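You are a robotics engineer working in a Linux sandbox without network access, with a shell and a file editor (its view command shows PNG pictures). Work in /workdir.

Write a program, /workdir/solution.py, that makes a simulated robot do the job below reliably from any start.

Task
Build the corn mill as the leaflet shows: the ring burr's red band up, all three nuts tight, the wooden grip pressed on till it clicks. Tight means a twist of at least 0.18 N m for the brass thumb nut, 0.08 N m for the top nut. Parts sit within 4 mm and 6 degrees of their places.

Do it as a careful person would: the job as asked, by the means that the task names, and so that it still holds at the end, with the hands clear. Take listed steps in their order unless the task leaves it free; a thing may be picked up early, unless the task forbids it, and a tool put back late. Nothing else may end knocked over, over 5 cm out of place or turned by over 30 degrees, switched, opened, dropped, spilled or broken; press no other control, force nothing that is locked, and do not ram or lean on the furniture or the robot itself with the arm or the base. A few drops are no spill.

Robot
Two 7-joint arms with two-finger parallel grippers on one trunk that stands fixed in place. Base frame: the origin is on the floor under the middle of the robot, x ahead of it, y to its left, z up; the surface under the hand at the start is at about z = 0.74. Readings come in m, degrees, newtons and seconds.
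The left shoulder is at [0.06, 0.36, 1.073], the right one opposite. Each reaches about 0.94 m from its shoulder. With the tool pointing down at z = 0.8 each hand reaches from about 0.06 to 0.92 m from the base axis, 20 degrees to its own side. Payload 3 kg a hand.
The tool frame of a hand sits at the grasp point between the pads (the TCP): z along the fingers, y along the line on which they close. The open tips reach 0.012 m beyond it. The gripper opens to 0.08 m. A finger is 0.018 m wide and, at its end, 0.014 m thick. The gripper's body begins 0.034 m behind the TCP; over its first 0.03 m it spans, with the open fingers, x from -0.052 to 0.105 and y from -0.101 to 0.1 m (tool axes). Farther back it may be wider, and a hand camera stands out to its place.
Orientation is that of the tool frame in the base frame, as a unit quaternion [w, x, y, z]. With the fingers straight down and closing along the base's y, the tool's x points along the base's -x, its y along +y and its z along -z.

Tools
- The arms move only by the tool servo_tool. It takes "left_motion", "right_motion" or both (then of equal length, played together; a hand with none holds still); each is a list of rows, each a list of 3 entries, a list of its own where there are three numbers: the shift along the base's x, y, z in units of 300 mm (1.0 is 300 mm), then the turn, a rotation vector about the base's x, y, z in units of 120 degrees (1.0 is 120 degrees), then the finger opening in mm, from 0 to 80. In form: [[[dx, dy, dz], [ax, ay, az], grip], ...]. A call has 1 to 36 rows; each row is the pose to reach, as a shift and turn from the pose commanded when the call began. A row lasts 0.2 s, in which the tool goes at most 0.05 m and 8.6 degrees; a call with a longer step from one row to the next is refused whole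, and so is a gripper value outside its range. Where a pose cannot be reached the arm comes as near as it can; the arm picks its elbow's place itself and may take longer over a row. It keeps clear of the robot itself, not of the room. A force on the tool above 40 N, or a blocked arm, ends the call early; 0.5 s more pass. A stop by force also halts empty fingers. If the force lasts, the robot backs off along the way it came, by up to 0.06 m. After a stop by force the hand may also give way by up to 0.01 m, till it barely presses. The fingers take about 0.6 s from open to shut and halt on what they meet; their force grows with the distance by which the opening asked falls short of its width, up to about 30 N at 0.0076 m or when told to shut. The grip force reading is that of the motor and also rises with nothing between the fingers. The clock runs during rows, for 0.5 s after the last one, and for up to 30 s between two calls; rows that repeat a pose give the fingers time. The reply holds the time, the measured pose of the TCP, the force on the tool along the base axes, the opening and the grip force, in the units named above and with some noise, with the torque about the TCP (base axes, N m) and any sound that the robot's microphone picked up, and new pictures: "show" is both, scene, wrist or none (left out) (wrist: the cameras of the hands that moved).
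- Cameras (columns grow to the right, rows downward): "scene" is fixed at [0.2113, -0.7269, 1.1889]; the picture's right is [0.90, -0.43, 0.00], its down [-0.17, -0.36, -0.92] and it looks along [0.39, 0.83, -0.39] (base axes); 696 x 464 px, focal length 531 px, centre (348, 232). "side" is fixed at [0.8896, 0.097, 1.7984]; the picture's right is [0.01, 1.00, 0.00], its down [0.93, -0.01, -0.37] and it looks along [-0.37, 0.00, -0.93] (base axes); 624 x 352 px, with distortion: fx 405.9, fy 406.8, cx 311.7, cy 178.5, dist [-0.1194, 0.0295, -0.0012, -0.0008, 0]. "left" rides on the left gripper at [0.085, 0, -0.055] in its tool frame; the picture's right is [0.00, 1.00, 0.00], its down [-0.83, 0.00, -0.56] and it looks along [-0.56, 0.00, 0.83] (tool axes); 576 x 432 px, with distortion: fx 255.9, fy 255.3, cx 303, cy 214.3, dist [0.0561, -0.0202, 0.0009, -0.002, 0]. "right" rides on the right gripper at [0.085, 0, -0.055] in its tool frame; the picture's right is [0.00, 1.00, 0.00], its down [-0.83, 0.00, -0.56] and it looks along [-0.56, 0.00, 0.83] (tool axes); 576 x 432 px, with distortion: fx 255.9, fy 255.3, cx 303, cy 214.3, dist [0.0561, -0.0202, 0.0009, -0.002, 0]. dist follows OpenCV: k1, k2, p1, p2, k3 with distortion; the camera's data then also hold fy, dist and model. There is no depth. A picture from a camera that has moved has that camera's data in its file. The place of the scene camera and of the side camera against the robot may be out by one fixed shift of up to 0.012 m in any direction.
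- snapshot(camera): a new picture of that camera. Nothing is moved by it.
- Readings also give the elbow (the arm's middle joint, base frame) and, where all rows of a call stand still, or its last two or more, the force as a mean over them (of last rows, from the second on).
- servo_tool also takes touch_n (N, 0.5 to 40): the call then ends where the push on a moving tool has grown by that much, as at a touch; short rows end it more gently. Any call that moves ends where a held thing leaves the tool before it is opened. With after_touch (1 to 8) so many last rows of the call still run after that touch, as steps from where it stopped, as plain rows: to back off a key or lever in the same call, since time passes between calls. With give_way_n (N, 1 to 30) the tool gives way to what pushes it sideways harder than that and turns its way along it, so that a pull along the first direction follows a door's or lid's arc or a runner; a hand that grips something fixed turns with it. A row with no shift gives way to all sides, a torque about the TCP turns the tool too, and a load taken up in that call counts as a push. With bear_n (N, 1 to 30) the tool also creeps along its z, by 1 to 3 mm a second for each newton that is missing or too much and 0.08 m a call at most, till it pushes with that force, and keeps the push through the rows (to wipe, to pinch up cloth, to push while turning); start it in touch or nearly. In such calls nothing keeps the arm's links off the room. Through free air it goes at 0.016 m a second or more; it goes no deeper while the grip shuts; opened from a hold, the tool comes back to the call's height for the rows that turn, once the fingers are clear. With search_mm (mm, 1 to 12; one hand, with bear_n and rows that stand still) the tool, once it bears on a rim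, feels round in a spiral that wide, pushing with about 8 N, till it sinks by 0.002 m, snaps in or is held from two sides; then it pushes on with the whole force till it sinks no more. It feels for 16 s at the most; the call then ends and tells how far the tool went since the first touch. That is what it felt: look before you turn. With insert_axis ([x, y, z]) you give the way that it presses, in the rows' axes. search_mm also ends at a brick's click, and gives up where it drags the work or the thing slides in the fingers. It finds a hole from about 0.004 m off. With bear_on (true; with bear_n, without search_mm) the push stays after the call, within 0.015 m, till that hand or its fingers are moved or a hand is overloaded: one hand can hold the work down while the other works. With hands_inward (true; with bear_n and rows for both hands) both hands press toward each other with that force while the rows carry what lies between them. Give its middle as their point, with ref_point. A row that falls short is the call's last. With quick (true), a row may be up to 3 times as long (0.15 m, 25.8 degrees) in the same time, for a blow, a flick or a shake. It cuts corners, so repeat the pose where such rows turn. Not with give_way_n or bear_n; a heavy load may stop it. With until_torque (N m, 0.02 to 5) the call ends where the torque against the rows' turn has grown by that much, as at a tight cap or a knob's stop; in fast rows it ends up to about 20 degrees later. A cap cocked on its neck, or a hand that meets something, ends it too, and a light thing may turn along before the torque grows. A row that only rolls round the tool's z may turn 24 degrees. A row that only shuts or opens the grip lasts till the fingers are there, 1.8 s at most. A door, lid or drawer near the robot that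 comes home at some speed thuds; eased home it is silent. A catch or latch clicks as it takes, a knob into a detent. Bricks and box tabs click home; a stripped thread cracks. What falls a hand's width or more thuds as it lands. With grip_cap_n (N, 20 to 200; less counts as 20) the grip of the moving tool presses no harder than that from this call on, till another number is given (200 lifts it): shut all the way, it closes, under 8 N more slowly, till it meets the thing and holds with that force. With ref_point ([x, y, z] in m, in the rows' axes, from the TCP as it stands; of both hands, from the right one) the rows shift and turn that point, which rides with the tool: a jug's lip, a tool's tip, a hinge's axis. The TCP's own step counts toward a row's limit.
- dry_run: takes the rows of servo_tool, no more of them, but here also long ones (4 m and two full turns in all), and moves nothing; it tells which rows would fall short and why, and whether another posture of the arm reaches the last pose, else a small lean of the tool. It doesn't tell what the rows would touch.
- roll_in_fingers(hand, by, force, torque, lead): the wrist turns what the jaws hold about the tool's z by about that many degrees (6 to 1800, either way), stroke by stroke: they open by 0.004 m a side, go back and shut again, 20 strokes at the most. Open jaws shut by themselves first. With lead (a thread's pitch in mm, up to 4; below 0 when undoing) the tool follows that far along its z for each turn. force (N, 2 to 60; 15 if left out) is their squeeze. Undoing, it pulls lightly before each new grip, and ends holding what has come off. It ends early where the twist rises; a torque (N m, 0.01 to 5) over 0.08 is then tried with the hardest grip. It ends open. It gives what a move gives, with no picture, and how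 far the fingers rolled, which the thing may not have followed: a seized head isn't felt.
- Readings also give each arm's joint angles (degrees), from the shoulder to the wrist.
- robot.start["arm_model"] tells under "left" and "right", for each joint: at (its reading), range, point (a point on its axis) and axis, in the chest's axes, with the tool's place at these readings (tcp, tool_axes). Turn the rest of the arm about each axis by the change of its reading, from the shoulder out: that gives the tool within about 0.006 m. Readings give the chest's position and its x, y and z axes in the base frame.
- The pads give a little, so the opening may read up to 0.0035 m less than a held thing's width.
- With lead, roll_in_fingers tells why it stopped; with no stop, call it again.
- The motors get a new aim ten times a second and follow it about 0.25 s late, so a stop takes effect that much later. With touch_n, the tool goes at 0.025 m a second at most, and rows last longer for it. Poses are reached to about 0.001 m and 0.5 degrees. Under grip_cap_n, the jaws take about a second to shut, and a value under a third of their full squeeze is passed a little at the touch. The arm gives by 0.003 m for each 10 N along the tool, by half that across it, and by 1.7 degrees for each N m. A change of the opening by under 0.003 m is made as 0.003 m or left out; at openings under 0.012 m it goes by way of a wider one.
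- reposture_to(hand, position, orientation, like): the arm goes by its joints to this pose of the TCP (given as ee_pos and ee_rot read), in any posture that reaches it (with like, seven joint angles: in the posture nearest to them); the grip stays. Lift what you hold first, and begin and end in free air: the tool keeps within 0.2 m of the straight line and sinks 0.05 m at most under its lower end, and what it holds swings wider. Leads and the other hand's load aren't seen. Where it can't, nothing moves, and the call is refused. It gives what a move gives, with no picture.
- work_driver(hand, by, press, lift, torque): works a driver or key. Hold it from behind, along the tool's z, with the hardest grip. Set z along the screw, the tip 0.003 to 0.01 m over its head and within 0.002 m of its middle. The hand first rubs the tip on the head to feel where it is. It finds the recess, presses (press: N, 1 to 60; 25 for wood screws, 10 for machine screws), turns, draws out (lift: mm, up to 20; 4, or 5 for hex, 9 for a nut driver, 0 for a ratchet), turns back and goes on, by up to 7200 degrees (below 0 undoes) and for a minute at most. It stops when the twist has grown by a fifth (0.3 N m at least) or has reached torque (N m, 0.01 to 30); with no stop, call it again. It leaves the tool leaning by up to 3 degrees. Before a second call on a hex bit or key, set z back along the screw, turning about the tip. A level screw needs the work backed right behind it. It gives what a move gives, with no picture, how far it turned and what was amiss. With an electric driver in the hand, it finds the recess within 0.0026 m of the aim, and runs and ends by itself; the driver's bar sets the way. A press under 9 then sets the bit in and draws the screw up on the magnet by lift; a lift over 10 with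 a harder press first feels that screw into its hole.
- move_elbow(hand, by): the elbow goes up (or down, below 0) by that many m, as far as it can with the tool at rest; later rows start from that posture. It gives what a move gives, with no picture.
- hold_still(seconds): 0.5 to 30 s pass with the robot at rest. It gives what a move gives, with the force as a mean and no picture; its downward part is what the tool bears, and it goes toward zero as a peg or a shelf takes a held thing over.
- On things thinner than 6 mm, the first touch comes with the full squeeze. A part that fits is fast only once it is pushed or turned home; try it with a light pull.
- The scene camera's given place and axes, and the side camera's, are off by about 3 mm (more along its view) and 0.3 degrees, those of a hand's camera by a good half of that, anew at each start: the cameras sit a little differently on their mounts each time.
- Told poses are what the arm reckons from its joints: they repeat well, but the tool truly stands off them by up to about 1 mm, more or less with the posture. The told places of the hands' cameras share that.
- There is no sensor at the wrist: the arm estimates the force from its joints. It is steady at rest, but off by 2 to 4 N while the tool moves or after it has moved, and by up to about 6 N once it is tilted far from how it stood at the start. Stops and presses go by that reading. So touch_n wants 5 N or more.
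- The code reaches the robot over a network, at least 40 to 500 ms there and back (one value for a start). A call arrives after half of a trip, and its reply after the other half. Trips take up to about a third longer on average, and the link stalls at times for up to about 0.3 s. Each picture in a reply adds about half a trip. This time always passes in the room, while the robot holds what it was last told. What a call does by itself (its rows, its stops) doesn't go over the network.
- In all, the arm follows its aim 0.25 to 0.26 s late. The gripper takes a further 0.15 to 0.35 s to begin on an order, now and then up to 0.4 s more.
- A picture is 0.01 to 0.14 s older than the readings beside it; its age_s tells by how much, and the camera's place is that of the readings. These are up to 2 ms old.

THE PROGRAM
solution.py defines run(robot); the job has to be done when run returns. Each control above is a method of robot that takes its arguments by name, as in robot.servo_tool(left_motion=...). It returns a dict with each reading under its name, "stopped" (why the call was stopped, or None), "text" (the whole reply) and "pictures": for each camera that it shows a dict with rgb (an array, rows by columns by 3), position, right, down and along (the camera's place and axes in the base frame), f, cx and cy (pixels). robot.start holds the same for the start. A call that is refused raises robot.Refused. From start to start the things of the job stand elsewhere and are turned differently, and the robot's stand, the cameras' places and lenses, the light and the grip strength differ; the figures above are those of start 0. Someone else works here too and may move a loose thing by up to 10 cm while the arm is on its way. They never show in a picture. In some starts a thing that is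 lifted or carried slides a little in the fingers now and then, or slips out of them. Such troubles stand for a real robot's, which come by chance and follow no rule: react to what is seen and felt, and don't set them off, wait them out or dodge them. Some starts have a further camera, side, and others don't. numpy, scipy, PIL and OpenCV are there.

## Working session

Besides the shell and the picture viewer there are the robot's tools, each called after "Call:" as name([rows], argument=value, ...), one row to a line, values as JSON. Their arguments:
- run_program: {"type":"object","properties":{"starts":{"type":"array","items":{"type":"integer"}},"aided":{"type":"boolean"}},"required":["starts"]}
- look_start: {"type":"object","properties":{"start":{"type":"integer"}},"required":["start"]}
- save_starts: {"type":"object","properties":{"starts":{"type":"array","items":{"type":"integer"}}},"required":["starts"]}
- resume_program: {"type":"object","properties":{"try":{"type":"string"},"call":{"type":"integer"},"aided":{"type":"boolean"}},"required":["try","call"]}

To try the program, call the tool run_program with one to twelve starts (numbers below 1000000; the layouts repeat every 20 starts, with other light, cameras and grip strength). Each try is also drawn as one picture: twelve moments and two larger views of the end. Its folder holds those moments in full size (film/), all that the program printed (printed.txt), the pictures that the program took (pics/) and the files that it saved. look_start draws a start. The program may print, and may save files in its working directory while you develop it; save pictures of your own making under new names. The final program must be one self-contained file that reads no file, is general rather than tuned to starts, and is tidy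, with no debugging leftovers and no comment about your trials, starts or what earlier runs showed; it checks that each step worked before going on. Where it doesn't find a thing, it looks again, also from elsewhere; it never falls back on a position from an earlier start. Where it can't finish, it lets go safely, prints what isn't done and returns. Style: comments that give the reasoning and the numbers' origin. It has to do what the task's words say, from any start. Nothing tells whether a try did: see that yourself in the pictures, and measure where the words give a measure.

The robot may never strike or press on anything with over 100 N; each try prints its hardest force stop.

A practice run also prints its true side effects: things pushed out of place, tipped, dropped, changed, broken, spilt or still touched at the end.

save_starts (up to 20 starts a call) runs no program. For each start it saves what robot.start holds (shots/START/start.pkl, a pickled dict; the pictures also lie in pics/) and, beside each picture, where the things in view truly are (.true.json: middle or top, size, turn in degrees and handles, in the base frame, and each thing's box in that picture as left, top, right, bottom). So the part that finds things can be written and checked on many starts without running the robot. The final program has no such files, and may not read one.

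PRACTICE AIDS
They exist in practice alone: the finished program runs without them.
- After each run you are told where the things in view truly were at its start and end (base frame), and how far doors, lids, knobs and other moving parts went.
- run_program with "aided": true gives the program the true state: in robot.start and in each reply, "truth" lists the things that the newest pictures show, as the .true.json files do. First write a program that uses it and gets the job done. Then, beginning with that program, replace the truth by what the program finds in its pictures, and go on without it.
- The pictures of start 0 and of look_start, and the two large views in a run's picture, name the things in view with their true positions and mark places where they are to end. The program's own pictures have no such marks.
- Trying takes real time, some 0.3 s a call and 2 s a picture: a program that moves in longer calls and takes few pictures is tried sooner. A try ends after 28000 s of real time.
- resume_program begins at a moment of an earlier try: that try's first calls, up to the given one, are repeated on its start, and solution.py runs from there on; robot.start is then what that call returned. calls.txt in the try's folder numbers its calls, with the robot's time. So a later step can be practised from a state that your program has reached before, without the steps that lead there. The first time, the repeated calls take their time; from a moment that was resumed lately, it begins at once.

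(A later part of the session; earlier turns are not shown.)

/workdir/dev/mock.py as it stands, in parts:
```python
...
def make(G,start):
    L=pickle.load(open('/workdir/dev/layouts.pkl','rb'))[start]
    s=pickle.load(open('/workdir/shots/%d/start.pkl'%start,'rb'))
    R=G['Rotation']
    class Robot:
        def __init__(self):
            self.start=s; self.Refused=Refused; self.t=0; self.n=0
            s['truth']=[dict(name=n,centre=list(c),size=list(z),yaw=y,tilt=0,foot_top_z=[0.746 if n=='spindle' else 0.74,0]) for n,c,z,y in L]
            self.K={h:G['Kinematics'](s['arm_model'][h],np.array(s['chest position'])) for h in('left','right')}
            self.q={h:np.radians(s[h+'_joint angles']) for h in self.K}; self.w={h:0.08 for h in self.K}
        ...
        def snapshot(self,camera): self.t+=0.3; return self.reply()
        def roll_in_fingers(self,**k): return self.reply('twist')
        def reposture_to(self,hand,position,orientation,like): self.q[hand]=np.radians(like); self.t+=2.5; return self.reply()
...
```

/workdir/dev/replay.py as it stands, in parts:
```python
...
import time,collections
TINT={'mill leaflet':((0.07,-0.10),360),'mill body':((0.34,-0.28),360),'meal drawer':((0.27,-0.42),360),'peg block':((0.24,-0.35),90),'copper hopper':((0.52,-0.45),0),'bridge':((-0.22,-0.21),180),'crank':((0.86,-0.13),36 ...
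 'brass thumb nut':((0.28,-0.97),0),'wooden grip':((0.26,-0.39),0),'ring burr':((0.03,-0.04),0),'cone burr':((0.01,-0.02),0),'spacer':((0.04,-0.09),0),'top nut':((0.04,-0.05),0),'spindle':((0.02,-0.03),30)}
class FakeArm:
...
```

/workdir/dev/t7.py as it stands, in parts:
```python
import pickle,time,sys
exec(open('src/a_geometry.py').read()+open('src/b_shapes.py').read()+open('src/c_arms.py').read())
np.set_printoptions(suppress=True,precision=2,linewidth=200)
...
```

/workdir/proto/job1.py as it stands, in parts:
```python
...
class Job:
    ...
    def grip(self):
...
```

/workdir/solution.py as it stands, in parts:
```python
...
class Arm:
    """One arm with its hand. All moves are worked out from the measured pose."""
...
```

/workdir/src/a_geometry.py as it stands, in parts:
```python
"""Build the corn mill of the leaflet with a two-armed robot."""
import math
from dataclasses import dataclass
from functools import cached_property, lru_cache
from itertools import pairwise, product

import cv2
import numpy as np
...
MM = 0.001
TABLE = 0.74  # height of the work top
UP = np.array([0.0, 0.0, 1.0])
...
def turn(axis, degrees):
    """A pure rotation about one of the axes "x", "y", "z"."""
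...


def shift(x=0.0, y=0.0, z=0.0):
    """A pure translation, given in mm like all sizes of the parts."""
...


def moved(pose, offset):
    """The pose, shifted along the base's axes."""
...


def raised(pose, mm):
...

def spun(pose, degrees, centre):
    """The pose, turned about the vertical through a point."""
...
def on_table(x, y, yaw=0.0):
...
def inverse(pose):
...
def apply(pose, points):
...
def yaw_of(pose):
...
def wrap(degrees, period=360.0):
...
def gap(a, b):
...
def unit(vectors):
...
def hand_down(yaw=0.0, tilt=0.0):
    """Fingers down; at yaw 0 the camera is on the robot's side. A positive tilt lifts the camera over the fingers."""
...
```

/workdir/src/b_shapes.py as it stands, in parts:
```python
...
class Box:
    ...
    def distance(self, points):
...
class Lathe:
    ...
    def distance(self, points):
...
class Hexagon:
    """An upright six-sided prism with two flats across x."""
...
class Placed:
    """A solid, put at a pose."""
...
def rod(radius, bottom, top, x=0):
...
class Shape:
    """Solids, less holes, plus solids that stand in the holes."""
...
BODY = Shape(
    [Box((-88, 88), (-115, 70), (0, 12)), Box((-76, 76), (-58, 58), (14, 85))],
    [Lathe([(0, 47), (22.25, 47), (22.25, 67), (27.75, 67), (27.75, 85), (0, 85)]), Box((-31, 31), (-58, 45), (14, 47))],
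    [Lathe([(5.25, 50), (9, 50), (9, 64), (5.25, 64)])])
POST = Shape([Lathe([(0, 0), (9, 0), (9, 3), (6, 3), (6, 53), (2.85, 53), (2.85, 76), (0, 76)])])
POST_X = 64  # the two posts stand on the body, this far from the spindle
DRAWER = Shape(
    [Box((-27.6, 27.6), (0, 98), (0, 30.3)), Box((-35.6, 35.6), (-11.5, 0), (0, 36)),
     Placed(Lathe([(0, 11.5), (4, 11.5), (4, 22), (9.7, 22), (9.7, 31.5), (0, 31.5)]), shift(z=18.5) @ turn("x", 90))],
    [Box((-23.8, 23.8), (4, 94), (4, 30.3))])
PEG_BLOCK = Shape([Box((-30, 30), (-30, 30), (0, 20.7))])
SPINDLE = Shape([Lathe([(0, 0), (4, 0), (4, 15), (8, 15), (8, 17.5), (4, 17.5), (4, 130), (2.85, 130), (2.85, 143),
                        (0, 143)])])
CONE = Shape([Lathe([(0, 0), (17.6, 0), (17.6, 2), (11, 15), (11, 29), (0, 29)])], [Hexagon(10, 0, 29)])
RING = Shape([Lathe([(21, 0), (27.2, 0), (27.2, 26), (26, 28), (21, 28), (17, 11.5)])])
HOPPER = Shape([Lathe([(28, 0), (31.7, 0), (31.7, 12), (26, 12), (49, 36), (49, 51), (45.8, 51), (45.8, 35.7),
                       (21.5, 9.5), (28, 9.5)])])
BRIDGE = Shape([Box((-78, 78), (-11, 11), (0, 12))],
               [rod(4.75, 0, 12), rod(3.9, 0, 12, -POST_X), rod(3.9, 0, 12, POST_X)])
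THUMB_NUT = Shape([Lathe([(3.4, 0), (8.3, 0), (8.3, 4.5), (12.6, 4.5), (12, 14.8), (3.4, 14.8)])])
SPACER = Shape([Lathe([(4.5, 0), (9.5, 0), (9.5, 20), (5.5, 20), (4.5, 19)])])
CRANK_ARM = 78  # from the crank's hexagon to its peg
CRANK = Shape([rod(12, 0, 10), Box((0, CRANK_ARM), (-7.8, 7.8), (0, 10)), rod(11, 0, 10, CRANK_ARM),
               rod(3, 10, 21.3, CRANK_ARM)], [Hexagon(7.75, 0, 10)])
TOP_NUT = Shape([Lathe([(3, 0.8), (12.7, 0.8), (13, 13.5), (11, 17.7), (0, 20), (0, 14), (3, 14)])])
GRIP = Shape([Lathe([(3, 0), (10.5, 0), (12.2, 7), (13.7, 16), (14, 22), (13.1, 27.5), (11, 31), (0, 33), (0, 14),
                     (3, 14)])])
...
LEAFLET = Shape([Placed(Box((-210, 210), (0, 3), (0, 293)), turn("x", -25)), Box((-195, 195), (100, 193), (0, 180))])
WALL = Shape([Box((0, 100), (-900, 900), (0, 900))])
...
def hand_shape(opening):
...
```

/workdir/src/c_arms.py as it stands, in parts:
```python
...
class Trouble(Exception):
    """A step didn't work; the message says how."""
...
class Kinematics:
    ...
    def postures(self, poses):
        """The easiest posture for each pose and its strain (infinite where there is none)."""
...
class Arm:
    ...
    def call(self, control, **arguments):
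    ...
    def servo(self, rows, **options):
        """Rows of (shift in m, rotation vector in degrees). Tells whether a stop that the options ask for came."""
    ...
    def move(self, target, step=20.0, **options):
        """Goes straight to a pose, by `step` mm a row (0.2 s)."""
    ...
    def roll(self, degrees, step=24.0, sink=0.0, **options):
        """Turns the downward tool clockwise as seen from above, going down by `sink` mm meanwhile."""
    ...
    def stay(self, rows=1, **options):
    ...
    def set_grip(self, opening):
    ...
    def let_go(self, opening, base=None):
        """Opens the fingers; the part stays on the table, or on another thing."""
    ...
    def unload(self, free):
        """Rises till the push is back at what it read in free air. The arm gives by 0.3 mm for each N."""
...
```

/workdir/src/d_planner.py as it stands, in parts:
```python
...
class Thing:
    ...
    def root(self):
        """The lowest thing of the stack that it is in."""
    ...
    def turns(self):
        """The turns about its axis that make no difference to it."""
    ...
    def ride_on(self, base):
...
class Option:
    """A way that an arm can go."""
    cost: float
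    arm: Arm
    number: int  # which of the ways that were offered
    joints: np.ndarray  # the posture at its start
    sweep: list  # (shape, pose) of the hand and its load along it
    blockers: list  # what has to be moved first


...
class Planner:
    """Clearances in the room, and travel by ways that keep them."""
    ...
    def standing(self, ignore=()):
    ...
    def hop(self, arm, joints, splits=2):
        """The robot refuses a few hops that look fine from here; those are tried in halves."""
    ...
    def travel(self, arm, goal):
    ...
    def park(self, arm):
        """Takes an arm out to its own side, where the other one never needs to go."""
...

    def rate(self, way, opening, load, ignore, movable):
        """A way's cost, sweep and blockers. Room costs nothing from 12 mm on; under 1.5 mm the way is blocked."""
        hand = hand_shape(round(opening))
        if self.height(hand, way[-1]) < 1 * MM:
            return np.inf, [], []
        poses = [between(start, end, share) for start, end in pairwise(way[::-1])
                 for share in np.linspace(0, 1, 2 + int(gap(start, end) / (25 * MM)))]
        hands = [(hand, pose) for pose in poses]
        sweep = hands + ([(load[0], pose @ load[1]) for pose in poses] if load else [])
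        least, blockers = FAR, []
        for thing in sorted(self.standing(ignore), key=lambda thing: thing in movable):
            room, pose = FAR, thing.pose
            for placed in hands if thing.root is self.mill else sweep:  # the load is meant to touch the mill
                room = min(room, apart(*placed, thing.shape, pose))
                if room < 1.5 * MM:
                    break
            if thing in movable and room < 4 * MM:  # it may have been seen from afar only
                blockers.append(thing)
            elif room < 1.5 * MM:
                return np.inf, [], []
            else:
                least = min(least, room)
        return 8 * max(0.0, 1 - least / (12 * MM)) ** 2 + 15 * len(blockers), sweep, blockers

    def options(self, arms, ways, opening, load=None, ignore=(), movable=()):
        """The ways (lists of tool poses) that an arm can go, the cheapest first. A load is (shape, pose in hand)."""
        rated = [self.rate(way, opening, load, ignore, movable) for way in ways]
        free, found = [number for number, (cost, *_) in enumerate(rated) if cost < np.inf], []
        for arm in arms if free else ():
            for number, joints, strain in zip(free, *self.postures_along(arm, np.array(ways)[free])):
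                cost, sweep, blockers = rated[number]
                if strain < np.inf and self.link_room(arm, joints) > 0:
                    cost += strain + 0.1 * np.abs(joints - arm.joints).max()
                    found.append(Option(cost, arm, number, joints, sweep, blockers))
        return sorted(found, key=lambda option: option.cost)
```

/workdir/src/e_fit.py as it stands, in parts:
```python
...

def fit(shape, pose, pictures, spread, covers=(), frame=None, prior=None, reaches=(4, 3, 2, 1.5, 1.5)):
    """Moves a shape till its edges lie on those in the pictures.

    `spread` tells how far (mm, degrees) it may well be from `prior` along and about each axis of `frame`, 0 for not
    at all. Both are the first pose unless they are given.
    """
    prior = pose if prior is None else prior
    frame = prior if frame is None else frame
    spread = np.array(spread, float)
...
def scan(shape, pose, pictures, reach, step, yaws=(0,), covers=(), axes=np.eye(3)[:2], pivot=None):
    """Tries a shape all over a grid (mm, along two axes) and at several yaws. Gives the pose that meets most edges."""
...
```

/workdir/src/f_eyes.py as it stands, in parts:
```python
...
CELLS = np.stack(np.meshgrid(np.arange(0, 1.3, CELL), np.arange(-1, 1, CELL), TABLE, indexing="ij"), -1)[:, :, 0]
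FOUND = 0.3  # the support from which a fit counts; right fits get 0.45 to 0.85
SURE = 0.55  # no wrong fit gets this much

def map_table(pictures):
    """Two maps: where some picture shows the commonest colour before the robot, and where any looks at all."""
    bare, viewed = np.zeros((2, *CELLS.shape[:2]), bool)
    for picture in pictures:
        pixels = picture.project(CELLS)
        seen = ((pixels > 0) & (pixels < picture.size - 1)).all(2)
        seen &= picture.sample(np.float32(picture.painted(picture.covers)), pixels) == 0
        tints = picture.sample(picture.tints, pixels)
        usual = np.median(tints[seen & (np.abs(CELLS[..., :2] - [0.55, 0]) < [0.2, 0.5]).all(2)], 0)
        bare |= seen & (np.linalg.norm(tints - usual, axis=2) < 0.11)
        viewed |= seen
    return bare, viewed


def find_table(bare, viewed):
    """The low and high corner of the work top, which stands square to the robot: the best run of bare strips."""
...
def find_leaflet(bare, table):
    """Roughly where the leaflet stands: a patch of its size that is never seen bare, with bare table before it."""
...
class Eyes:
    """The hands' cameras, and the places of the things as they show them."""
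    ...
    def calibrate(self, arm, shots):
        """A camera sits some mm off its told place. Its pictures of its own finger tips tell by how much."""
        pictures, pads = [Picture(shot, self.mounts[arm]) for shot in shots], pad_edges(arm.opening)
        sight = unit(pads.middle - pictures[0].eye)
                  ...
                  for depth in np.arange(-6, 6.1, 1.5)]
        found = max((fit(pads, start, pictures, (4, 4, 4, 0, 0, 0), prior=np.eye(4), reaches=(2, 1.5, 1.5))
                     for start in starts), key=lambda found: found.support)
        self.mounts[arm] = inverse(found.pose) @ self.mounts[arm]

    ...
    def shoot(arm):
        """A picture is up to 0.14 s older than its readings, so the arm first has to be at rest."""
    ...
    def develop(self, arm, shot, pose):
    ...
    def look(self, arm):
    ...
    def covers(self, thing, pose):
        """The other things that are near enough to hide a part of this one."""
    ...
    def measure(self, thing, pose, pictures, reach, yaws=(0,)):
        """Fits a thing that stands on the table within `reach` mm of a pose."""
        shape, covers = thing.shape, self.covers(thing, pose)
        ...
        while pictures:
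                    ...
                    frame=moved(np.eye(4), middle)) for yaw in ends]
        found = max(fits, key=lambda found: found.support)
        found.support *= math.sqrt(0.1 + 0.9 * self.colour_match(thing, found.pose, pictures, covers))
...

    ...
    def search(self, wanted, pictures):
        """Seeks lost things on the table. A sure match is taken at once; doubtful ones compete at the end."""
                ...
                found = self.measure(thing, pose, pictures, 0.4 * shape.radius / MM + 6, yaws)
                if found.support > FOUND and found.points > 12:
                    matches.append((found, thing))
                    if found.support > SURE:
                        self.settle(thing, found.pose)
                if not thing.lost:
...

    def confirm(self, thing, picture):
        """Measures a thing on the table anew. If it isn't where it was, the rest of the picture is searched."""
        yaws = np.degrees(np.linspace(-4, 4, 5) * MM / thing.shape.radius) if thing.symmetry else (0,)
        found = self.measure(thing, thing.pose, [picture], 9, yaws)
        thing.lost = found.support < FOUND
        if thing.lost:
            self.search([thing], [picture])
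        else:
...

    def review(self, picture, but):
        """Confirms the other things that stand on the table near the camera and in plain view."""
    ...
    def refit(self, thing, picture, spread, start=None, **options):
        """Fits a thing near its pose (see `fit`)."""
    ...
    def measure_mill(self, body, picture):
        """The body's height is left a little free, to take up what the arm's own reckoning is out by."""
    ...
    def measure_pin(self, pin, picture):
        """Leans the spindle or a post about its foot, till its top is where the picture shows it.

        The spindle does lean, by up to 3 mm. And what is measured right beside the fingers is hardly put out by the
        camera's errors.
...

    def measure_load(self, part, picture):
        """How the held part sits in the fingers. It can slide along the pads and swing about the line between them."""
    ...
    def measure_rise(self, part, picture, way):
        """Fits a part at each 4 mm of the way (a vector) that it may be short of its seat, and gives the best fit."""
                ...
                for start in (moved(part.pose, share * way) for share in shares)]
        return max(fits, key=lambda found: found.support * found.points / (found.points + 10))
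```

```bash
cd /workdir && python - <<'E'
def sub(path, old, new, count=1):
    s=open(path).read(); assert old in s, (path, old); open(path,'w').write(s.replace(old,new,count))
p='src/f_eyes.py'
sub(p,'''        found = self.measure(thing, thing.pose, [picture], 9, yaws)
''','''        found = self.measure(thing, thing.pose, [picture], 9, yaws)
        if found.support < SURE:  # a long thing that was shifted along its length still half fits its old place
            found = max(found, self.measure(thing, thing.pose, [picture], 36, 3 * np.array(yaws)), key=support_of)
''')
sub(p,'''        found = max((fit(pads, start, pictures, (4, 4, 4, 0, 0, 0), prior=np.eye(4), reaches=(2, 1.5, 1.5))
                     for start in starts), key=lambda found: found.support)''','''        found = max((fit(pads, start, pictures, (4, 4, 4, 0, 0, 0), prior=np.eye(4), reaches=(2, 1.5, 1.5))
                     for start in starts), key=support_of)''')
sub(p,"found = max(fits, key=lambda found: found.support)","found = max(fits, key=support_of)")
sub(p,"        return max(fits, key=lambda found: found.support * found.points / (found.points + 10))\n","""        return max(fits, key=lambda found: found.support * min(found.points, 25))

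    def measure_crank(self, crank, picture):
        \"\"\"The crank may point any way about the spindle, and droops by some degrees.\"\"\"
        pose = crank.pose
        start = scan(crank.shape, pose, [picture], 1.5, 1.5, np.arange(-180, 180, 2), self.covers(crank, pose),
                     pivot=pose[:3, 3])
        found = self.refit(crank, picture, (0.7, 0.7, 0.5, 1, 2, 3), start, prior=start)
        if found.support < FOUND:
            raise Trouble("the crank doesn't show on the spindle")
        crank.pose = found.pose
""")
sub(p,'''        if found.support > FOUND and found.points > 12:
            pin.pose = found.pose
        return found
''','''        shows = found.support > FOUND and found.points > 12
        if shows:
            pin.pose = found.pose
        return shows
''')
sub(p,'''till its top is where the picture shows it.

        The spindle''','''till its top is where the picture shows it, if it does.

        The spindle''')
sub('src/e_fit.py','''def fit(shape''','''def support_of(found):
    return found.support


def fit(shape''')
p='src/d_planner.py'
sub(p,'''    number: int  # which of the ways that were offered
    joints: np.ndarray  # the posture at its start
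''','''    number: int  # which of the ways that were offered
    way: list  # the tool's poses
    joints: np.ndarray  # the posture at its start
''')
sub(p,"Option(cost, arm, number, joints, sweep, blockers)","Option(cost, arm, number, ways[number], joints, sweep, blockers)")
E
cat > src/g_porter.py <<'E'


# ---------------------------------------------------------------- finding, taking and putting down loose parts

@dataclass(eq=False)
class Hold:
    """A way to take a part."""
    width: float  # what the opening then reads, mm
    tool: np.ndarray  # the tool's pose in the part's axes
    cost: float = 0.0


@dataclass
class Plan:
    cost: float
    hold: Hold
    pick: Option
    place: Option


HOVER, NEAR = 60, 28  # mm over the hold: from where the hand looks at a part before it takes it
TOUCH = 6  # N; the force reading is off by up to 4 N while the arm moves


class Porter:
    def __init__(self, robot, things, mill):
        readings = dict(robot.start)
        self.robot, self.things, self.mill = robot, things, mill
        self.arms = [Arm(robot, side, readings) for side in ("left", "right")]
        self.eyes = Eyes(robot, self.arms, things)
        self.planner = Planner(self.arms, things, mill)
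        self.tries = Counter()  # (arm, hold): how often that was begun and came to nothing

    def survey(self, leaflet, wall):
        """Each hand looks at its half of the table twice, from well above the leaflet's top (0.27 m)."""
        views = {arm: [] for arm in self.arms}
        for x, y, z, tilt in ((0.45, 0.28, 1.18, 40), (0.56, 0.22, 1.20, 15)):  # the camera's place
            for arm, sign in zip(self.arms, (1, -1)):
                arm.set_grip(80)
                tool = moved(hand_down(0, tilt), [x, y * sign, z]) @ shift(*-self.eyes.mounts[arm][:3, 3] / MM)
                self.planner.hop(arm, arm.kinematics.postures([tool])[0][0])
            for arm in self.arms:
                views[arm].append((self.eyes.shoot(arm), arm.pose))
        for arm in self.arms:
            self.eyes.calibrate(arm, [self.robot.start["pictures"][arm.side]] + [shot for shot, _ in views[arm]])
        pictures = [self.eyes.develop(arm, *view) for arm in self.arms for view in views[arm]]
        bare, viewed = map_table(pictures)
        self.eyes.table = find_table(bare, viewed)
        wall.pose = on_table(self.eyes.table[1, 0], 0)
        leaflet.pose = self.eyes.measure(leaflet, find_leaflet(bare, self.eyes.table), pictures, 9, (-1.5, 0, 1.5)).pose
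        wall.lost = leaflet.lost = False
        self.eyes.search(self.missing(), pictures)

    def missing(self):
        return [thing for thing in self.things if thing.lost and thing.base is None]

    def view(self, point, distance):
        """A picture of a point from above, with whichever hand gets there best; None if none does."""
        ahead = apply(self.eyes.mounts[self.arms[0]], np.array([0, 0, distance]))
        hands = [hand_down(yaw, tilt) for yaw in range(0, 360, 45) for tilt in (30, 10)]
        options = self.planner.options(self.arms, [[moved(hand, point - apply(hand, ahead))] for hand in hands], 80)
        if not options:
            return None
        self.planner.start(options[0])
        options[0].arm.set_grip(80)
        return self.eyes.look(options[0].arm)

    def find(self, thing):
        """Looks for a lost thing where it was last, and then all over the table."""
        low, high = self.eyes.table
        places = [np.array([x, y, TABLE]) for x in (low[0] + 0.18, high[0] - 0.25)
                  for y in np.linspace(low[1] + 0.15, high[1] - 0.15, 4)]
        if thing.pose is not None:
            last = np.r_[thing.pose[:2, 3], TABLE]
            places = [last] + sorted(places, key=lambda place: np.linalg.norm(place - last))
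        for place in places:
            picture = self.view(place, 0.36) if thing.lost else None
            if picture:
                self.eyes.search(self.missing(), [picture])
        if thing.lost:
            raise Trouble(f"the {thing.name} is nowhere to be seen")

    def movable(self, but):
        return [t for t in self.things if t is not but and t.holds and t.base is None and not t.lost]

    def picks(self, part, hold, arms, sweep=0):
        """The ways down to a part. With a sweep, the hand must then be able to roll clockwise by so many degrees."""
        holds = [part.pose @ twist @ hold.tool for twist in part.turns]
        ways = [[raised(tool, HOVER), raised(tool, NEAR)] + [tool @ turn("z", roll) for roll in range(0, sweep + 1, 30)]
                for tool in holds]
        return self.planner.options(arms, ways, hold.width + 14, ignore=[part], movable=self.movable(part))

    def plan(self, part, way, twists):
        """The best arm and hold to pick a part up and to take it along a way, twisted about its axis as suits."""
        plans = []
        for hold in sorted(part.holds, key=lambda hold: hold.cost):
            if plans and min(plan.cost for plan in plans) < hold.cost + 1.5:
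                break
            ways = [[pose @ twist @ hold.tool for pose in way] for twist in twists]
            places = self.planner.options(self.arms, ways, hold.width + 8, (part.shape, inverse(hold.tool)), [part],
                                          self.movable(part))
            picks = self.picks(part, hold, [arm for arm in self.arms if any(o.arm is arm for o in places)])
            for arm in self.arms:
                pick, place = (next((o for o in options if o.arm is arm), None) for options in (picks, places))
                if pick and place:
                    cost = pick.cost + place.cost + hold.cost + 2 * self.tries[arm, hold]
                    plans.append(Plan(cost, hold, pick, place))
        return min(plans, key=lambda plan: plan.cost, default=None)

    def best_pick(self, part, sweep=0):
        """The best hold and way to a part, whatever comes after."""
        picks = [(option.cost + hold.cost + 2 * self.tries[option.arm, hold], hold, option)
                 for hold in part.holds for option in self.picks(part, hold, self.arms, sweep)]
        if not picks:
            raise Trouble(f"no hand gets at the {part.name}")
        return min(picks, key=lambda pick: pick[0])[1:]

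    def locate(self, part, picture):
        """Measures a part and what it stands on."""
        if part.root is self.mill:
            self.eyes.measure_mill(self.mill, picture)
        else:
            self.eyes.confirm(part.root, picture)
        if part.base and part.shape is SPINDLE and not part.root.lost:
            self.eyes.measure_pin(part, picture)

    def surround(self, part, hold, option):
        """Takes the open fingers down to a part, and looks twice on the way: someone may have moved things."""
        arm = option.arm
        self.tries[arm, hold] += 1
        part.pose = part.pose @ part.turns[option.number]
        planned = part.pose
        arm.set_grip(hold.width + 14)
        self.planner.start(option)
        for height in (NEAR, 0):
            picture = self.eyes.look(arm)
            self.locate(part, picture)
            self.eyes.review(picture, part.root)
            if part.root.lost or gap(part.pose, planned) > 10 * MM:
                self.tries[arm, hold] -= 1
                raise Trouble(f"the {part.name} isn't where it was")
            tool = part.pose @ hold.tool
            if self.planner.rate([arm.pose, tool], hold.width + 13, ignore=[part])[0] == np.inf:
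                raise Trouble(f"there is no room beside the {part.name}")
            if arm.move(raised(tool, height), 5, touch_n=TOUCH + 2) and gap(arm.pose, raised(tool, height)) > 3 * MM:
                raise Trouble(f"the hand met something on its way to the {part.name}")
        arm.move(tool)

    def take(self, part, hold, option):
        """Shuts the fingers on a part and sees how it sits in them, while it still stands at a known height."""
        arm = option.arm
        self.surround(part, hold, option)
        arm.set_grip(0)
        if abs(arm.opening - hold.width) > 3.5:
            arm.set_grip(hold.width + 14)
            part.root.lost = part.root is not self.mill
            raise Trouble(f"the fingers didn't get the {part.name}")
        if part.base is None:
            found = self.eyes.measure(part, part.pose, [self.eyes.look(arm)], 4)
            part.pose = found.pose if found.support > FOUND else part.pose
        part.ride_on(arm)
        arm.held = part

    def free_spots(self, part, keep_clear):
        """Places on the table for a part, the best first: roomy, near, and well within both arms' reach."""
        low, high = self.eyes.table
        points = CELLS[::6, ::6].reshape(-1, 3) + UP * 20 * MM
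        placed = [(thing.shape, thing.pose) for thing in self.planner.standing([part])] + keep_clear
        room = np.min([shape.distance(apply(inverse(pose), points)) for shape, pose in placed]
                      + [*(points[:, :2] - low).T, *(high - points[:, :2]).T], 0) - part.shape.radius
        cost = (0.15 * np.linalg.norm(points - part.pose[:3, 3], axis=1) - np.minimum(room, 0.09)
                + 0.3 * np.maximum(0, np.linalg.norm((points[:, :2] - [0.55, 0]) * [2, 1], axis=1) - 0.3))
        return [points[index, :2] for index in np.argsort(cost) if room[index] > 25 * MM]

    def put_down(self, arm, keep_clear=()):
        """Sets the held part down on a free spot."""
        part, opening = arm.held, arm.opening + 8
        centred = shift(*-part.shape.middle[:2] / MM)
        for spot in self.free_spots(part, list(keep_clear))[:24:3]:
            poses = [on_table(*spot, yaw) @ centred for yaw in range(0, 360, 30)]
            ways = [[raised(pose, height) @ inverse(part.offset) for height in (HOVER, 0)] for pose in poses]
            options = self.planner.options([arm], ways, opening, (part.shape, part.offset))
            if options:
                self.planner.start(options[0])
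                arm.put(raised(poses[options[0].number], -2), 4, touch_n=TOUCH)
                arm.let_go(opening)
                part.pose = poses[options[0].number]
                arm.move(raised(arm.pose, HOVER))
                self.eyes.confirm(part, self.eyes.look(arm))
                return
        raise Trouble(f"there is no place to put the {part.name} down")

    def set_aside(self, part, keep_clear=()):
        hold, option = self.best_pick(part)
        for blocker in option.blockers:
            self.set_aside(blocker, [*keep_clear, *option.sweep])
        self.take(part, hold, option)
        option.arm.move(raised(option.arm.pose, HOVER), 15)
        self.put_down(option.arm, keep_clear)

    def fetch(self, part, way, twists):
        """Brings a part to the start of a way, after clearing that. Gives the arm and the part's twist on the way."""
        for _ in range(5):
            self.find(part.root)
            plan = self.plan(part, way, twists)
            if plan is None and part.base:
                break
            if plan is None:  # it can't be held as needed where it stands
                self.set_aside(part)
            elif blockers := plan.pick.blockers + plan.place.blockers:
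                self.set_aside(blockers[0], plan.pick.sweep + plan.place.sweep)
            else:
                arm, on_mill = plan.pick.arm, part.root is self.mill
                self.take(part, plan.hold, plan.pick)
                arm.move(raised(arm.pose, max(HOVER, on_mill * (way[0] - part.pose)[2, 3] / MM)), 15)
                self.planner.travel(arm, plan.place.joints)
                return arm, twists[plan.place.number]
        raise Trouble(f"no hand can fit the {part.name}")

    def recover(self):
        """After trouble: what is held goes back on the table, and the hands rise clear."""
        for arm in self.arms:
            if not arm.held and arm.grip == 0:
                arm.set_grip(arm.opening + 14)
            low = (TABLE + 0.22 - (arm.held or arm).pose[2, 3]) / MM
            if low > 0:
                arm.move(raised(arm.pose, low), touch_n=15)
            if arm.held:
                self.put_down(arm)
E
cat > src/h_job.py <<'E'


# ---------------------------------------------------------------- the job

def hold(width, z, x=0, y=0, yaw=0, tilt=0, cost=0.0):
    return Hold(width, shift(x, y, z) @ hand_down(yaw, tilt), cost)


@dataclass
class Seat:
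    """Where a part goes: down along the axis of a pin. Heights are in mm, in the pin's axes."""
    pin: Thing
    entry: float  # where the part first meets the pin
    height: float  # where it comes to rest
    short: float = 0  # the hand would hit the mill on the last mm, so the part is let go this much higher
    slack: float = 3  # how far off its seat it may seem


class Job(Porter):
    """The steps of the leaflet."""

    def __init__(self, robot):
        self.leaflet, self.wall = Thing("leaflet", LEAFLET, symmetry=360), Thing("wall", WALL)
        body = Thing("mill body", BODY, (0.34, -0.28), 360)
        self.posts = [Thing("post", POST, base=body, offset=shift(x, 0, 85)) for x in (-POST_X, POST_X)]
        # The drawer is held near its front, with the palm leaning away from the body.
        self.drawer = Thing("drawer", DRAWER, (0.27, -0.42), 360, [
            hold(55.4, 22, y=y, yaw=yaw, tilt=tilt, cost=(y - 25 + abs(abs(tilt) - 15)) / 20)
            for y in (25, 40) for yaw, tilt in ((90, -15), (-90, 15), (-90, 25), (90, -10))])
        self.block = Thing("peg block", PEG_BLOCK, (0.24, -0.35), 90)
        # The spindle's hexagon stands square to its block, so its turn is known but for 30 degrees.
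        self.spindle = Thing("spindle", SPINDLE, None, 30, [hold(7.8, 115)], self.block, shift(z=6))
        # Burrs and hopper go far down the spindle. With the hand tilted, that passes between the palm and the camera.
        self.cone = Thing("cone burr", CONE, (0.01, -0.02), 0, [hold(22.1, 30, tilt=t) for t in (48, 45, 42, 0)])
        self.ring = Thing("ring burr", RING, (0.03, -0.04), 0, [hold(53.5, 28, tilt=t) for t in (45, 42, 0)])
        self.hopper = Thing("hopper", HOPPER, (0.52, -0.45), 0,
                            [hold(3.6, 54, y=y, tilt=tilt) for y in (47.2, -47.2) for tilt in (40, 0)])
        self.bridge = Thing("bridge", BRIDGE, (-0.22, -0.21), 180, [hold(21.8, 14)])
        self.thumb_nuts = [Thing("thumb nut", THUMB_NUT, (0.28, -0.97), 0, [hold(24.7, 17)]) for _ in self.posts]
        self.spacer = Thing("spacer", SPACER, (0.04, -0.09), 0, [hold(18.2, 17)])
        self.crank = Thing("crank", CRANK, (0.86, -0.13), 360, [hold(15.3, 13.5, x=32, yaw=yaw) for yaw in (0, 180)])
        self.peg = Thing("crank's peg", PEG, base=self.crank, offset=shift(CRANK_ARM))
        self.top_nut = Thing("top nut", TOP_NUT, (0.04, -0.05), 0, [hold(25, 19)])
        self.grip = Thing("grip", GRIP, (0.26, -0.39), 0, [hold(26.8, 30)])
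        # The large and striking things are sought first.
        super().__init__(robot, [self.leaflet, self.wall, body, *self.posts, self.drawer, self.block, self.spindle,
                                 self.hopper, self.bridge, self.crank, *self.thumb_nuts, self.grip, self.ring,
                                 self.cone, self.spacer, self.top_nut], body)

    def steps(self):
        body, spindle, stack = self.mill, self.spindle, self.stack
        yield "find the parts", self.find_all
        yield "put the drawer in", self.insert_drawer
        yield "push the drawer home", self.push_drawer
        yield "fit the spindle", partial(stack, spindle, Seat(body, 65, 50, slack=5))
        # Seen from straight above, the small cone's height shows only roughly.
        yield "fit the cone burr", partial(stack, self.cone, Seat(spindle, 143, 18, short=12, slack=12))
        yield "fit the ring burr", partial(stack, self.ring, Seat(body, 193, 67, short=9))
        yield "fit the hopper", partial(stack, self.hopper, Seat(body, 193, 87))
        yield "fit the bridge", partial(stack, self.bridge, Seat(body, 161, 138, short=11), Seat(spindle, 143, 122))
        for nut, post in zip(self.thumb_nuts, self.posts):
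            yield "put a thumb nut on", partial(stack, nut, Seat(post, 76, 71, slack=4))
            yield "tighten that thumb nut", partial(self.tighten_thumb_nut, nut)
        yield "fit the spacer", partial(stack, self.spacer, Seat(spindle, 143, 100))
        yield "fit the crank", partial(stack, self.crank, Seat(spindle, 143, 120))
        yield "put the top nut on", partial(stack, self.top_nut, Seat(spindle, 143, 136.5, slack=4))
        yield "tighten the top nut", self.tighten_top_nut
        yield "put the grip on", partial(stack, self.grip, Seat(self.peg, 21.3, 13, slack=4))
        yield "press the grip home", self.press_grip

    def find_all(self):
        if self.wall.lost:
            self.survey(self.leaflet, self.wall)
        for thing in self.missing():
            self.find(thing)

    # -------- the drawer

    def drawer_at(self, y, z=14.0):
        """A pose of the drawer before or in the body. Home is at y = -58; its runners are at z = 14."""
        return self.mill.pose @ shift(0, y, z)

    def check_drawer(self, picture, y):
        """Measures the drawer, which should be in as far as y. Tells by how many mm it isn't."""
        self.eyes.measure_mill(self.mill, picture)
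        self.drawer.pose = self.drawer_at(y + 4)
        found = self.eyes.measure_rise(self.drawer, picture, self.mill.pose[:3, 1] * (-140 - y) * MM)
        if found.support < FOUND:
            raise Trouble("the drawer doesn't show in its opening")
        self.drawer.pose = found.pose
        return y - self.drawer.offset[1, 3] / MM

    def insert_drawer(self):
        """Held by its sides, the drawer goes in by 40 mm before the palm nears the body; there it lies safely."""
        drawer = self.drawer
        arm, _ = self.fetch(drawer, [self.drawer_at(-172, 70), self.drawer_at(-172), self.drawer_at(-108)], [np.eye(4)])
        picture = self.eyes.look(arm)
        self.eyes.measure_mill(self.mill, picture)
        self.eyes.review(picture, self.mill)
        for z in (15.3, 14, 16.5):  # the opening is 2.7 mm higher than the drawer
            arm.put(self.drawer_at(-164, 24), 5, touch_n=TOUCH)
            self.aim(arm, self.mill)
            self.lower(arm, self.drawer_at(-164, z), search=False)
            self.advance(arm, self.drawer_at(-115, z) @ inverse(drawer.offset))
            if gap(drawer.pose, self.drawer_at(-115, z)) < 8 * MM:
                break
            arm.put(self.drawer_at(-164, z), 5)
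        else:
            raise Trouble("the drawer doesn't go into its opening")
        arm.let_go(arm.opening + 10, self.mill)
        self.tries.clear()
        drawer.pose = self.drawer_at(-115)
        arm.move(raised(arm.pose, 45), 15)
        self.check_drawer(self.eyes.look(arm), -115)

    def push_drawer(self):
        """The fingers push the front on both sides of the knob; they touch it with the tool 24 mm before the drawer."""
        start = self.drawer.offset[1, 3] / MM - 40
        stations = [(start, 90), (start, 38), (-80, 38)]
        hands = [hand_down(yaw, tilt) for yaw, tilt in ((90, -15), (-90, 15), (-90, 25), (90, -10))]
        options = self.planner.options(self.arms, [[self.drawer_at(*at) @ hand for at in stations] for hand in hands],
                                       30, ignore=[self.drawer])
        if not options:
            raise Trouble("no hand gets at the drawer's front")
        arm, hand = options[0].arm, hands[options[0].number]
        self.planner.start(options[0])
        arm.set_grip(30)
        self.eyes.measure_mill(self.mill, self.eyes.look(arm))
        if self.advance(arm, self.drawer_at(start, 38) @ hand) > 3:
            raise Trouble("the hand met something before the drawer")
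        free = self.advance(arm, self.drawer_at(-88, 38) @ hand)
        if free < 3:
            arm.move(self.drawer_at(-79, 38) @ hand, 1.5, touch_n=TOUCH)
        arm.move(moved(arm.pose, -15 * MM * self.mill.pose[:3, 1]))
        arm.move(self.drawer_at(-110, 90) @ hand)
        self.drawer.pose = self.drawer_at(-58)
        if self.check_drawer(self.eyes.look(arm), -58) > 2.5:
            raise Trouble("the drawer isn't home")

    # -------- parts that go onto a pin

    def advance(self, arm, tool, step=4):
        """Moves till it meets something, and tells the mm that are left. A first stop may be the reading's drift."""
        for _ in range(2):
            if not arm.move(tool, step, touch_n=TOUCH) or gap(arm.pose, tool) < 3 * MM:
                break
            arm.move(moved(arm.pose, 1.5 * MM * unit(arm.pose[:3, 3] - tool[:3, 3])))
        return gap(arm.pose, tool) / MM

    def lower(self, arm, goal, search=True, slack=3.5):
        """Lowers the held part to a pose. Where it lands on a rim, the hand feels round for the hole."""
        part, free = arm.held, arm.push
        for _ in range(1 + 2 * search):
            self.advance(arm, goal @ inverse(part.offset), 3)
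            if part.pose[2, 3] - goal[2, 3] < slack * MM:
                return True
            if search:
                arm.stay(3, bear_n=9, search_mm=4, insert_axis=[0, 0, -1])
                arm.unload(free)
                goal = moved(part.pose, UP * min(0, goal[2, 3] - part.pose[2, 3]))
        return False

    def aim(self, arm, pin):
        """Measures the mill, the held part and the pin in one picture, so that the camera's errors cancel."""
        picture = self.eyes.look(arm)
        self.eyes.measure_mill(self.mill, picture)
        self.eyes.measure_load(arm.held, picture)
        if pin is self.peg:
            self.eyes.measure_crank(self.crank, picture)
        elif pin is not self.mill and not self.eyes.measure_pin(pin, picture):
            # The part hides the pin's top, so the hand steps aside for a look.
            hand = hand_shape(round(arm.opening))
            aside = max((arm.pose @ shift(y=y) for y in (25, -25)), key=lambda tool: self.planner.room(hand, tool))
            arm.move(aside, touch_n=TOUCH)
            self.eyes.measure_pin(pin, self.eyes.look(arm))

    def turn_in_crank(self, arm, seat):
        """The crank's hexagon has some 15 degrees of play each way, so few tries meet the spindle's."""
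        for yaw in (0, 30, 15, -15):
            axis = moved(seat.pin.pose, np.r_[(self.crank.pose - seat.pin.pose @ shift(z=131))[:2, 3], 0])
            arm.put(axis @ shift(z=132) @ turn("z", yaw), 5)
            if self.lower(arm, axis @ shift(z=seat.height - 1) @ turn("z", yaw), search=False):
                arm.put(spun(self.crank.pose, -yaw, self.crank.pose[:3, 3]), 5)
                return True
            arm.move(raised(arm.pose, 2))
        return False

    def thread(self, arm, seats, twist):
        """Takes the held part from above a pin down to its seat."""
        part = arm.held
        self.aim(arm, seats[0].pin)
        for seat in seats:
            def at(height, seat=seat):
                return seat.pin.pose @ shift(z=height) @ twist

            # The second move takes out what the first one fell short by.
            if any(arm.put(at(seat.entry + 4), 5, touch_n=TOUCH + 2) for _ in range(2)):
                raise Trouble(f"the {part.name} met something over the mill")
            if part is self.crank:
                done = self.lower(arm, at(132)) and self.turn_in_crank(arm, seat)
            else:
                done = self.lower(arm, at(seat.height + (seat.short or -1)))
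            if not done:
                raise Trouble(f"the {part.name} doesn't go down")

    def check_seat(self, part, seat, picture):
        """Sees that a part sits where it should."""
        self.eyes.measure_mill(self.mill, picture)
        if self.spindle.root is self.mill:
            self.eyes.measure_pin(self.spindle, picture)
        found = self.eyes.measure_rise(part, picture, UP * (seat.entry - seat.height) * MM)
        if found.support < FOUND:
            raise Trouble(f"the {part.name} doesn't show on the mill")
        off = (found.pose[2, 3] - part.pose[2, 3]) / MM
        if off > seat.slack:
            part.pose = found.pose
            raise Trouble(f"the {part.name} hangs {off:.0f} mm over its seat")

    def retreat(self, arm):
        """Up, till the finger tips are over the spindle's top (193 mm)."""
        arm.move(raised(arm.pose, max(45, 215 - (arm.pose[2, 3] - TABLE) / MM)), 15)

    def stack(self, part, seat, *before):
        """Fits a part onto a pin; `before` is another pin that it has to pass first."""
        seats = [*before, seat]
        way = [each.pin.pose @ shift(z=z) for each in seats for z in (each.entry + 4, each.height + each.short)]
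        arm, twist = self.fetch(part, [raised(way[0], 21), *way], part.turns)
        self.thread(arm, seats, twist)
        arm.let_go(arm.opening + 8, seat.pin)
        part.offset = shift(z=seat.height) @ (twist if part is self.bridge else np.eye(4))
        if part is self.crank:
            part.offset = part.offset @ turn("y", 4)  # it droops till its end lies on the thumb nut
        self.retreat(arm)
        self.check_seat(part, seat, self.eyes.look(arm))
        self.tries.clear()

    # -------- nuts and grip

    def centre_on(self, arm, nut, hold):
        """Sees how far down a nut is, and centres the open fingers on it. Gives its height on its pin in mm."""
        picture = self.eyes.look(arm)
        self.eyes.measure_mill(self.mill, picture)
        nut.pose = raised(nut.pose, -4)
        found = self.eyes.measure_rise(nut, picture, UP * 6 * MM)
        if found.support < FOUND:
            nut.pose = raised(nut.pose, 4)
            raise Trouble(f"the {nut.name} doesn't show between the fingers")
        nut.pose = found.pose
        height = nut.offset[2, 3] / MM
        nut.offset = shift(z=height)
        arm.move(moved(hand_down(yaw_of(arm.pose) + 180), found.pose[:3, 3] + UP * hold.tool[2, 3]))
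        return height, picture

    def tighten_thumb_nut(self, nut):
        """Six turns of 1 mm take it down to the bridge. The wrist's twist is a rough reading, hence 0.25 N m."""
        hold, option = self.best_pick(nut, sweep=150)
        arm = option.arm
        self.surround(nut, hold, option)
        for _ in range(7):
            text = arm.call("roll_in_fingers", hand=arm.side, by=720, lead=1.0, torque=0.25)["text"]
            arm.set_grip(hold.width + 14)
            height, _ = self.centre_on(arm, nut, hold)
            if "rose to the torque" in text and height < 66.5:
                nut.offset = shift(z=65)
                self.retreat(arm)
                return
        raise Trouble("the thumb nut doesn't get tight")

    def stroke(self, arm, degrees, press=0.0):
        """Shuts, turns the top nut clockwise and opens again, pressing it down by so many mm of the arm's give."""
        arm.set_grip(0)
        arm.servo([(-UP * press * MM * share, np.zeros(3)) for share in (0.5, 1)])
        arm.roll(degrees, sink=bool(press) * degrees / 360)
        arm.servo([(UP * press * MM * share, np.zeros(3)) for share in (0.5, 1)])
        arm.set_grip(36)
        arm.roll(-degrees)

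    def hard_stroke(self, arm, degrees):
        """A stroke with 25 N down and some 8 N sideways: the spindle then takes over 0.1 N m before it turns along."""
        free, side = arm.push, -4.5 * MM * self.mill.pose[:3, 1]
        arm.set_grip(0)
        arm.servo([(side * share, np.zeros(3)) for share in (0.5, 1)])
        arm.stay(10, bear_n=25)
        arm.roll(degrees, 8, bear_n=25)
        arm.unload(free)
        arm.servo([(-side * share, np.zeros(3)) for share in (0.5, 1)])
        arm.set_grip(36)
        arm.roll(-degrees)

    def crank_bearing(self):
        return yaw_of(inverse(self.mill.pose) @ self.crank.pose)

    def tighten_top_nut(self):
        """The spindle turns freely, and the crank's hexagon slips under 0.08 N m; but pressed down, the spindle is
        braked on its foot. The nut is as tight as that brake is strong once it takes the crank along."""
        nut = self.top_nut
        hold, option = self.best_pick(nut, sweep=240)
        arm = option.arm
        self.surround(nut, hold, option)

        def crank_follows():
            before = self.crank_bearing()
            height, picture = self.centre_on(arm, nut, hold)
            self.eyes.measure_crank(self.crank, picture)
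            return abs(wrap(self.crank_bearing() - before)) > 30 and height < 131.5

        for _ in range(14):  # six turns take it down to the crank
            self.stroke(arm, 240, 3.5)
            if crank_follows():
                break
        followed = 0
        for _ in range(5):
            self.hard_stroke(arm, 90)
            followed += crank_follows()
            if followed == 2:
                break
        else:
            raise Trouble("the top nut doesn't get tight")
        # The crank goes back over the thumb nut, as in the leaflet: that bears it when the grip is pressed on.
        for _ in range(6):
            if abs(self.crank_bearing()) < 4:
                nut.offset = shift(z=130)
                self.retreat(arm)
                return
            left = self.crank_bearing() % 360
            self.stroke(arm, min(240, left - 15 if left > 40 else left))
            crank_follows()
        raise Trouble("the crank doesn't stop over the thumb nut")

    def press_grip(self):
        """It snaps on at 15 to 18 N; at 30 N the fingers would slide on it."""
        hold, option = self.best_pick(self.grip)
        arm = option.arm
        self.surround(self.grip, hold, option)
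        free = arm.push
        arm.set_grip(0)
        clicked = any(re.search("heard.*(snap|click)", arm.call_text(force)) for force in (22, 28))
        arm.unload(free)
        arm.set_grip(hold.width + 8)
        self.retreat(arm)
        if not clicked:
            raise Trouble("the grip didn't click")
        self.grip.offset = shift(z=10)
        self.check_seat(self.grip, Seat(self.peg, 21.3, 10), self.eyes.look(arm))

    # -------- the whole

    def attempt(self, step):
        """Does a step, and after trouble tries it again. Gives the last trouble if it stays undone."""
        trouble = None
        for _ in range(8):
            try:
                if trouble:
                    self.recover()
                step()
                return None
            except Trouble as newest:
                trouble = newest
                print(f"Trouble: {trouble}.")
        return trouble

    def clear_hands(self):
        self.recover()
        for arm in self.arms:
            self.planner.park(arm)


def run(robot):
    job = Job(robot)
    steps = list(job.steps())
    for number, (name, step) in enumerate(steps):
        if trouble := job.attempt(step):
            print(f"Stopped, as {trouble}. Not done: {', '.join(name for name, _ in steps[number:])}.")
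            break
    else:
        print("The mill is built.")
    job.attempt(job.clear_hands)
E
python - <<'E'
def sub(path, old, new, count=1):
    s=open(path).read(); assert old in s, (path, old); open(path,'w').write(s.replace(old,new,count))
import os; os.chdir('/workdir')
sub('src/a_geometry.py','''import math
from dataclasses import dataclass
from functools import cached_property, lru_cache
''','''import math
import re
from collections import Counter
from dataclasses import dataclass
from functools import cached_property, lru_cache, partial
''')
sub('src/b_shapes.py','''CRANK = Shape([rod(12, 0, 10), Box((0, CRANK_ARM), (-7.8, 7.8), (0, 10)), rod(11, 0, 10, CRANK_ARM),
               rod(3, 10, 21.3, CRANK_ARM)], [Hexagon(7.75, 0, 10)])''','''PEG = Shape([rod(3, 10, 21.3)])
CRANK = Shape([rod(12, 0, 10), Box((0, CRANK_ARM), (-7.8, 7.8), (0, 10)), rod(11, 0, 10, CRANK_ARM),
               Placed(PEG, shift(CRANK_ARM))], [Hexagon(7.75, 0, 10)])''')
sub('src/b_shapes.py',"Placed(PEG, shift(CRANK_ARM))]","Placed(*PEG.solids, shift(CRANK_ARM))]")
sub('src/d_planner.py',"def rate(self, way, opening, load, ignore, movable):","def rate(self, way, opening, load=None, ignore=(), movable=()):")
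sub('src/h_job.py','''        clicked = any(re.search("heard.*(snap|click)", arm.call_text(force)) for force in (22, 28))
''','''        for force in (22, 28):
            arm.stay(15, bear_n=force)
            if clicked := re.search("heard.*(snap|click)", arm.readings["text"]):
                break
''')
E
cat dev/mock.py >/dev/null; grep -h "heard" runs/*/notes.txt | sed -E "s/.*\[('heard.*)/\1/" | sort | uniq -c | sort -rn | head
```

```text
      1 'heard: snap']
```

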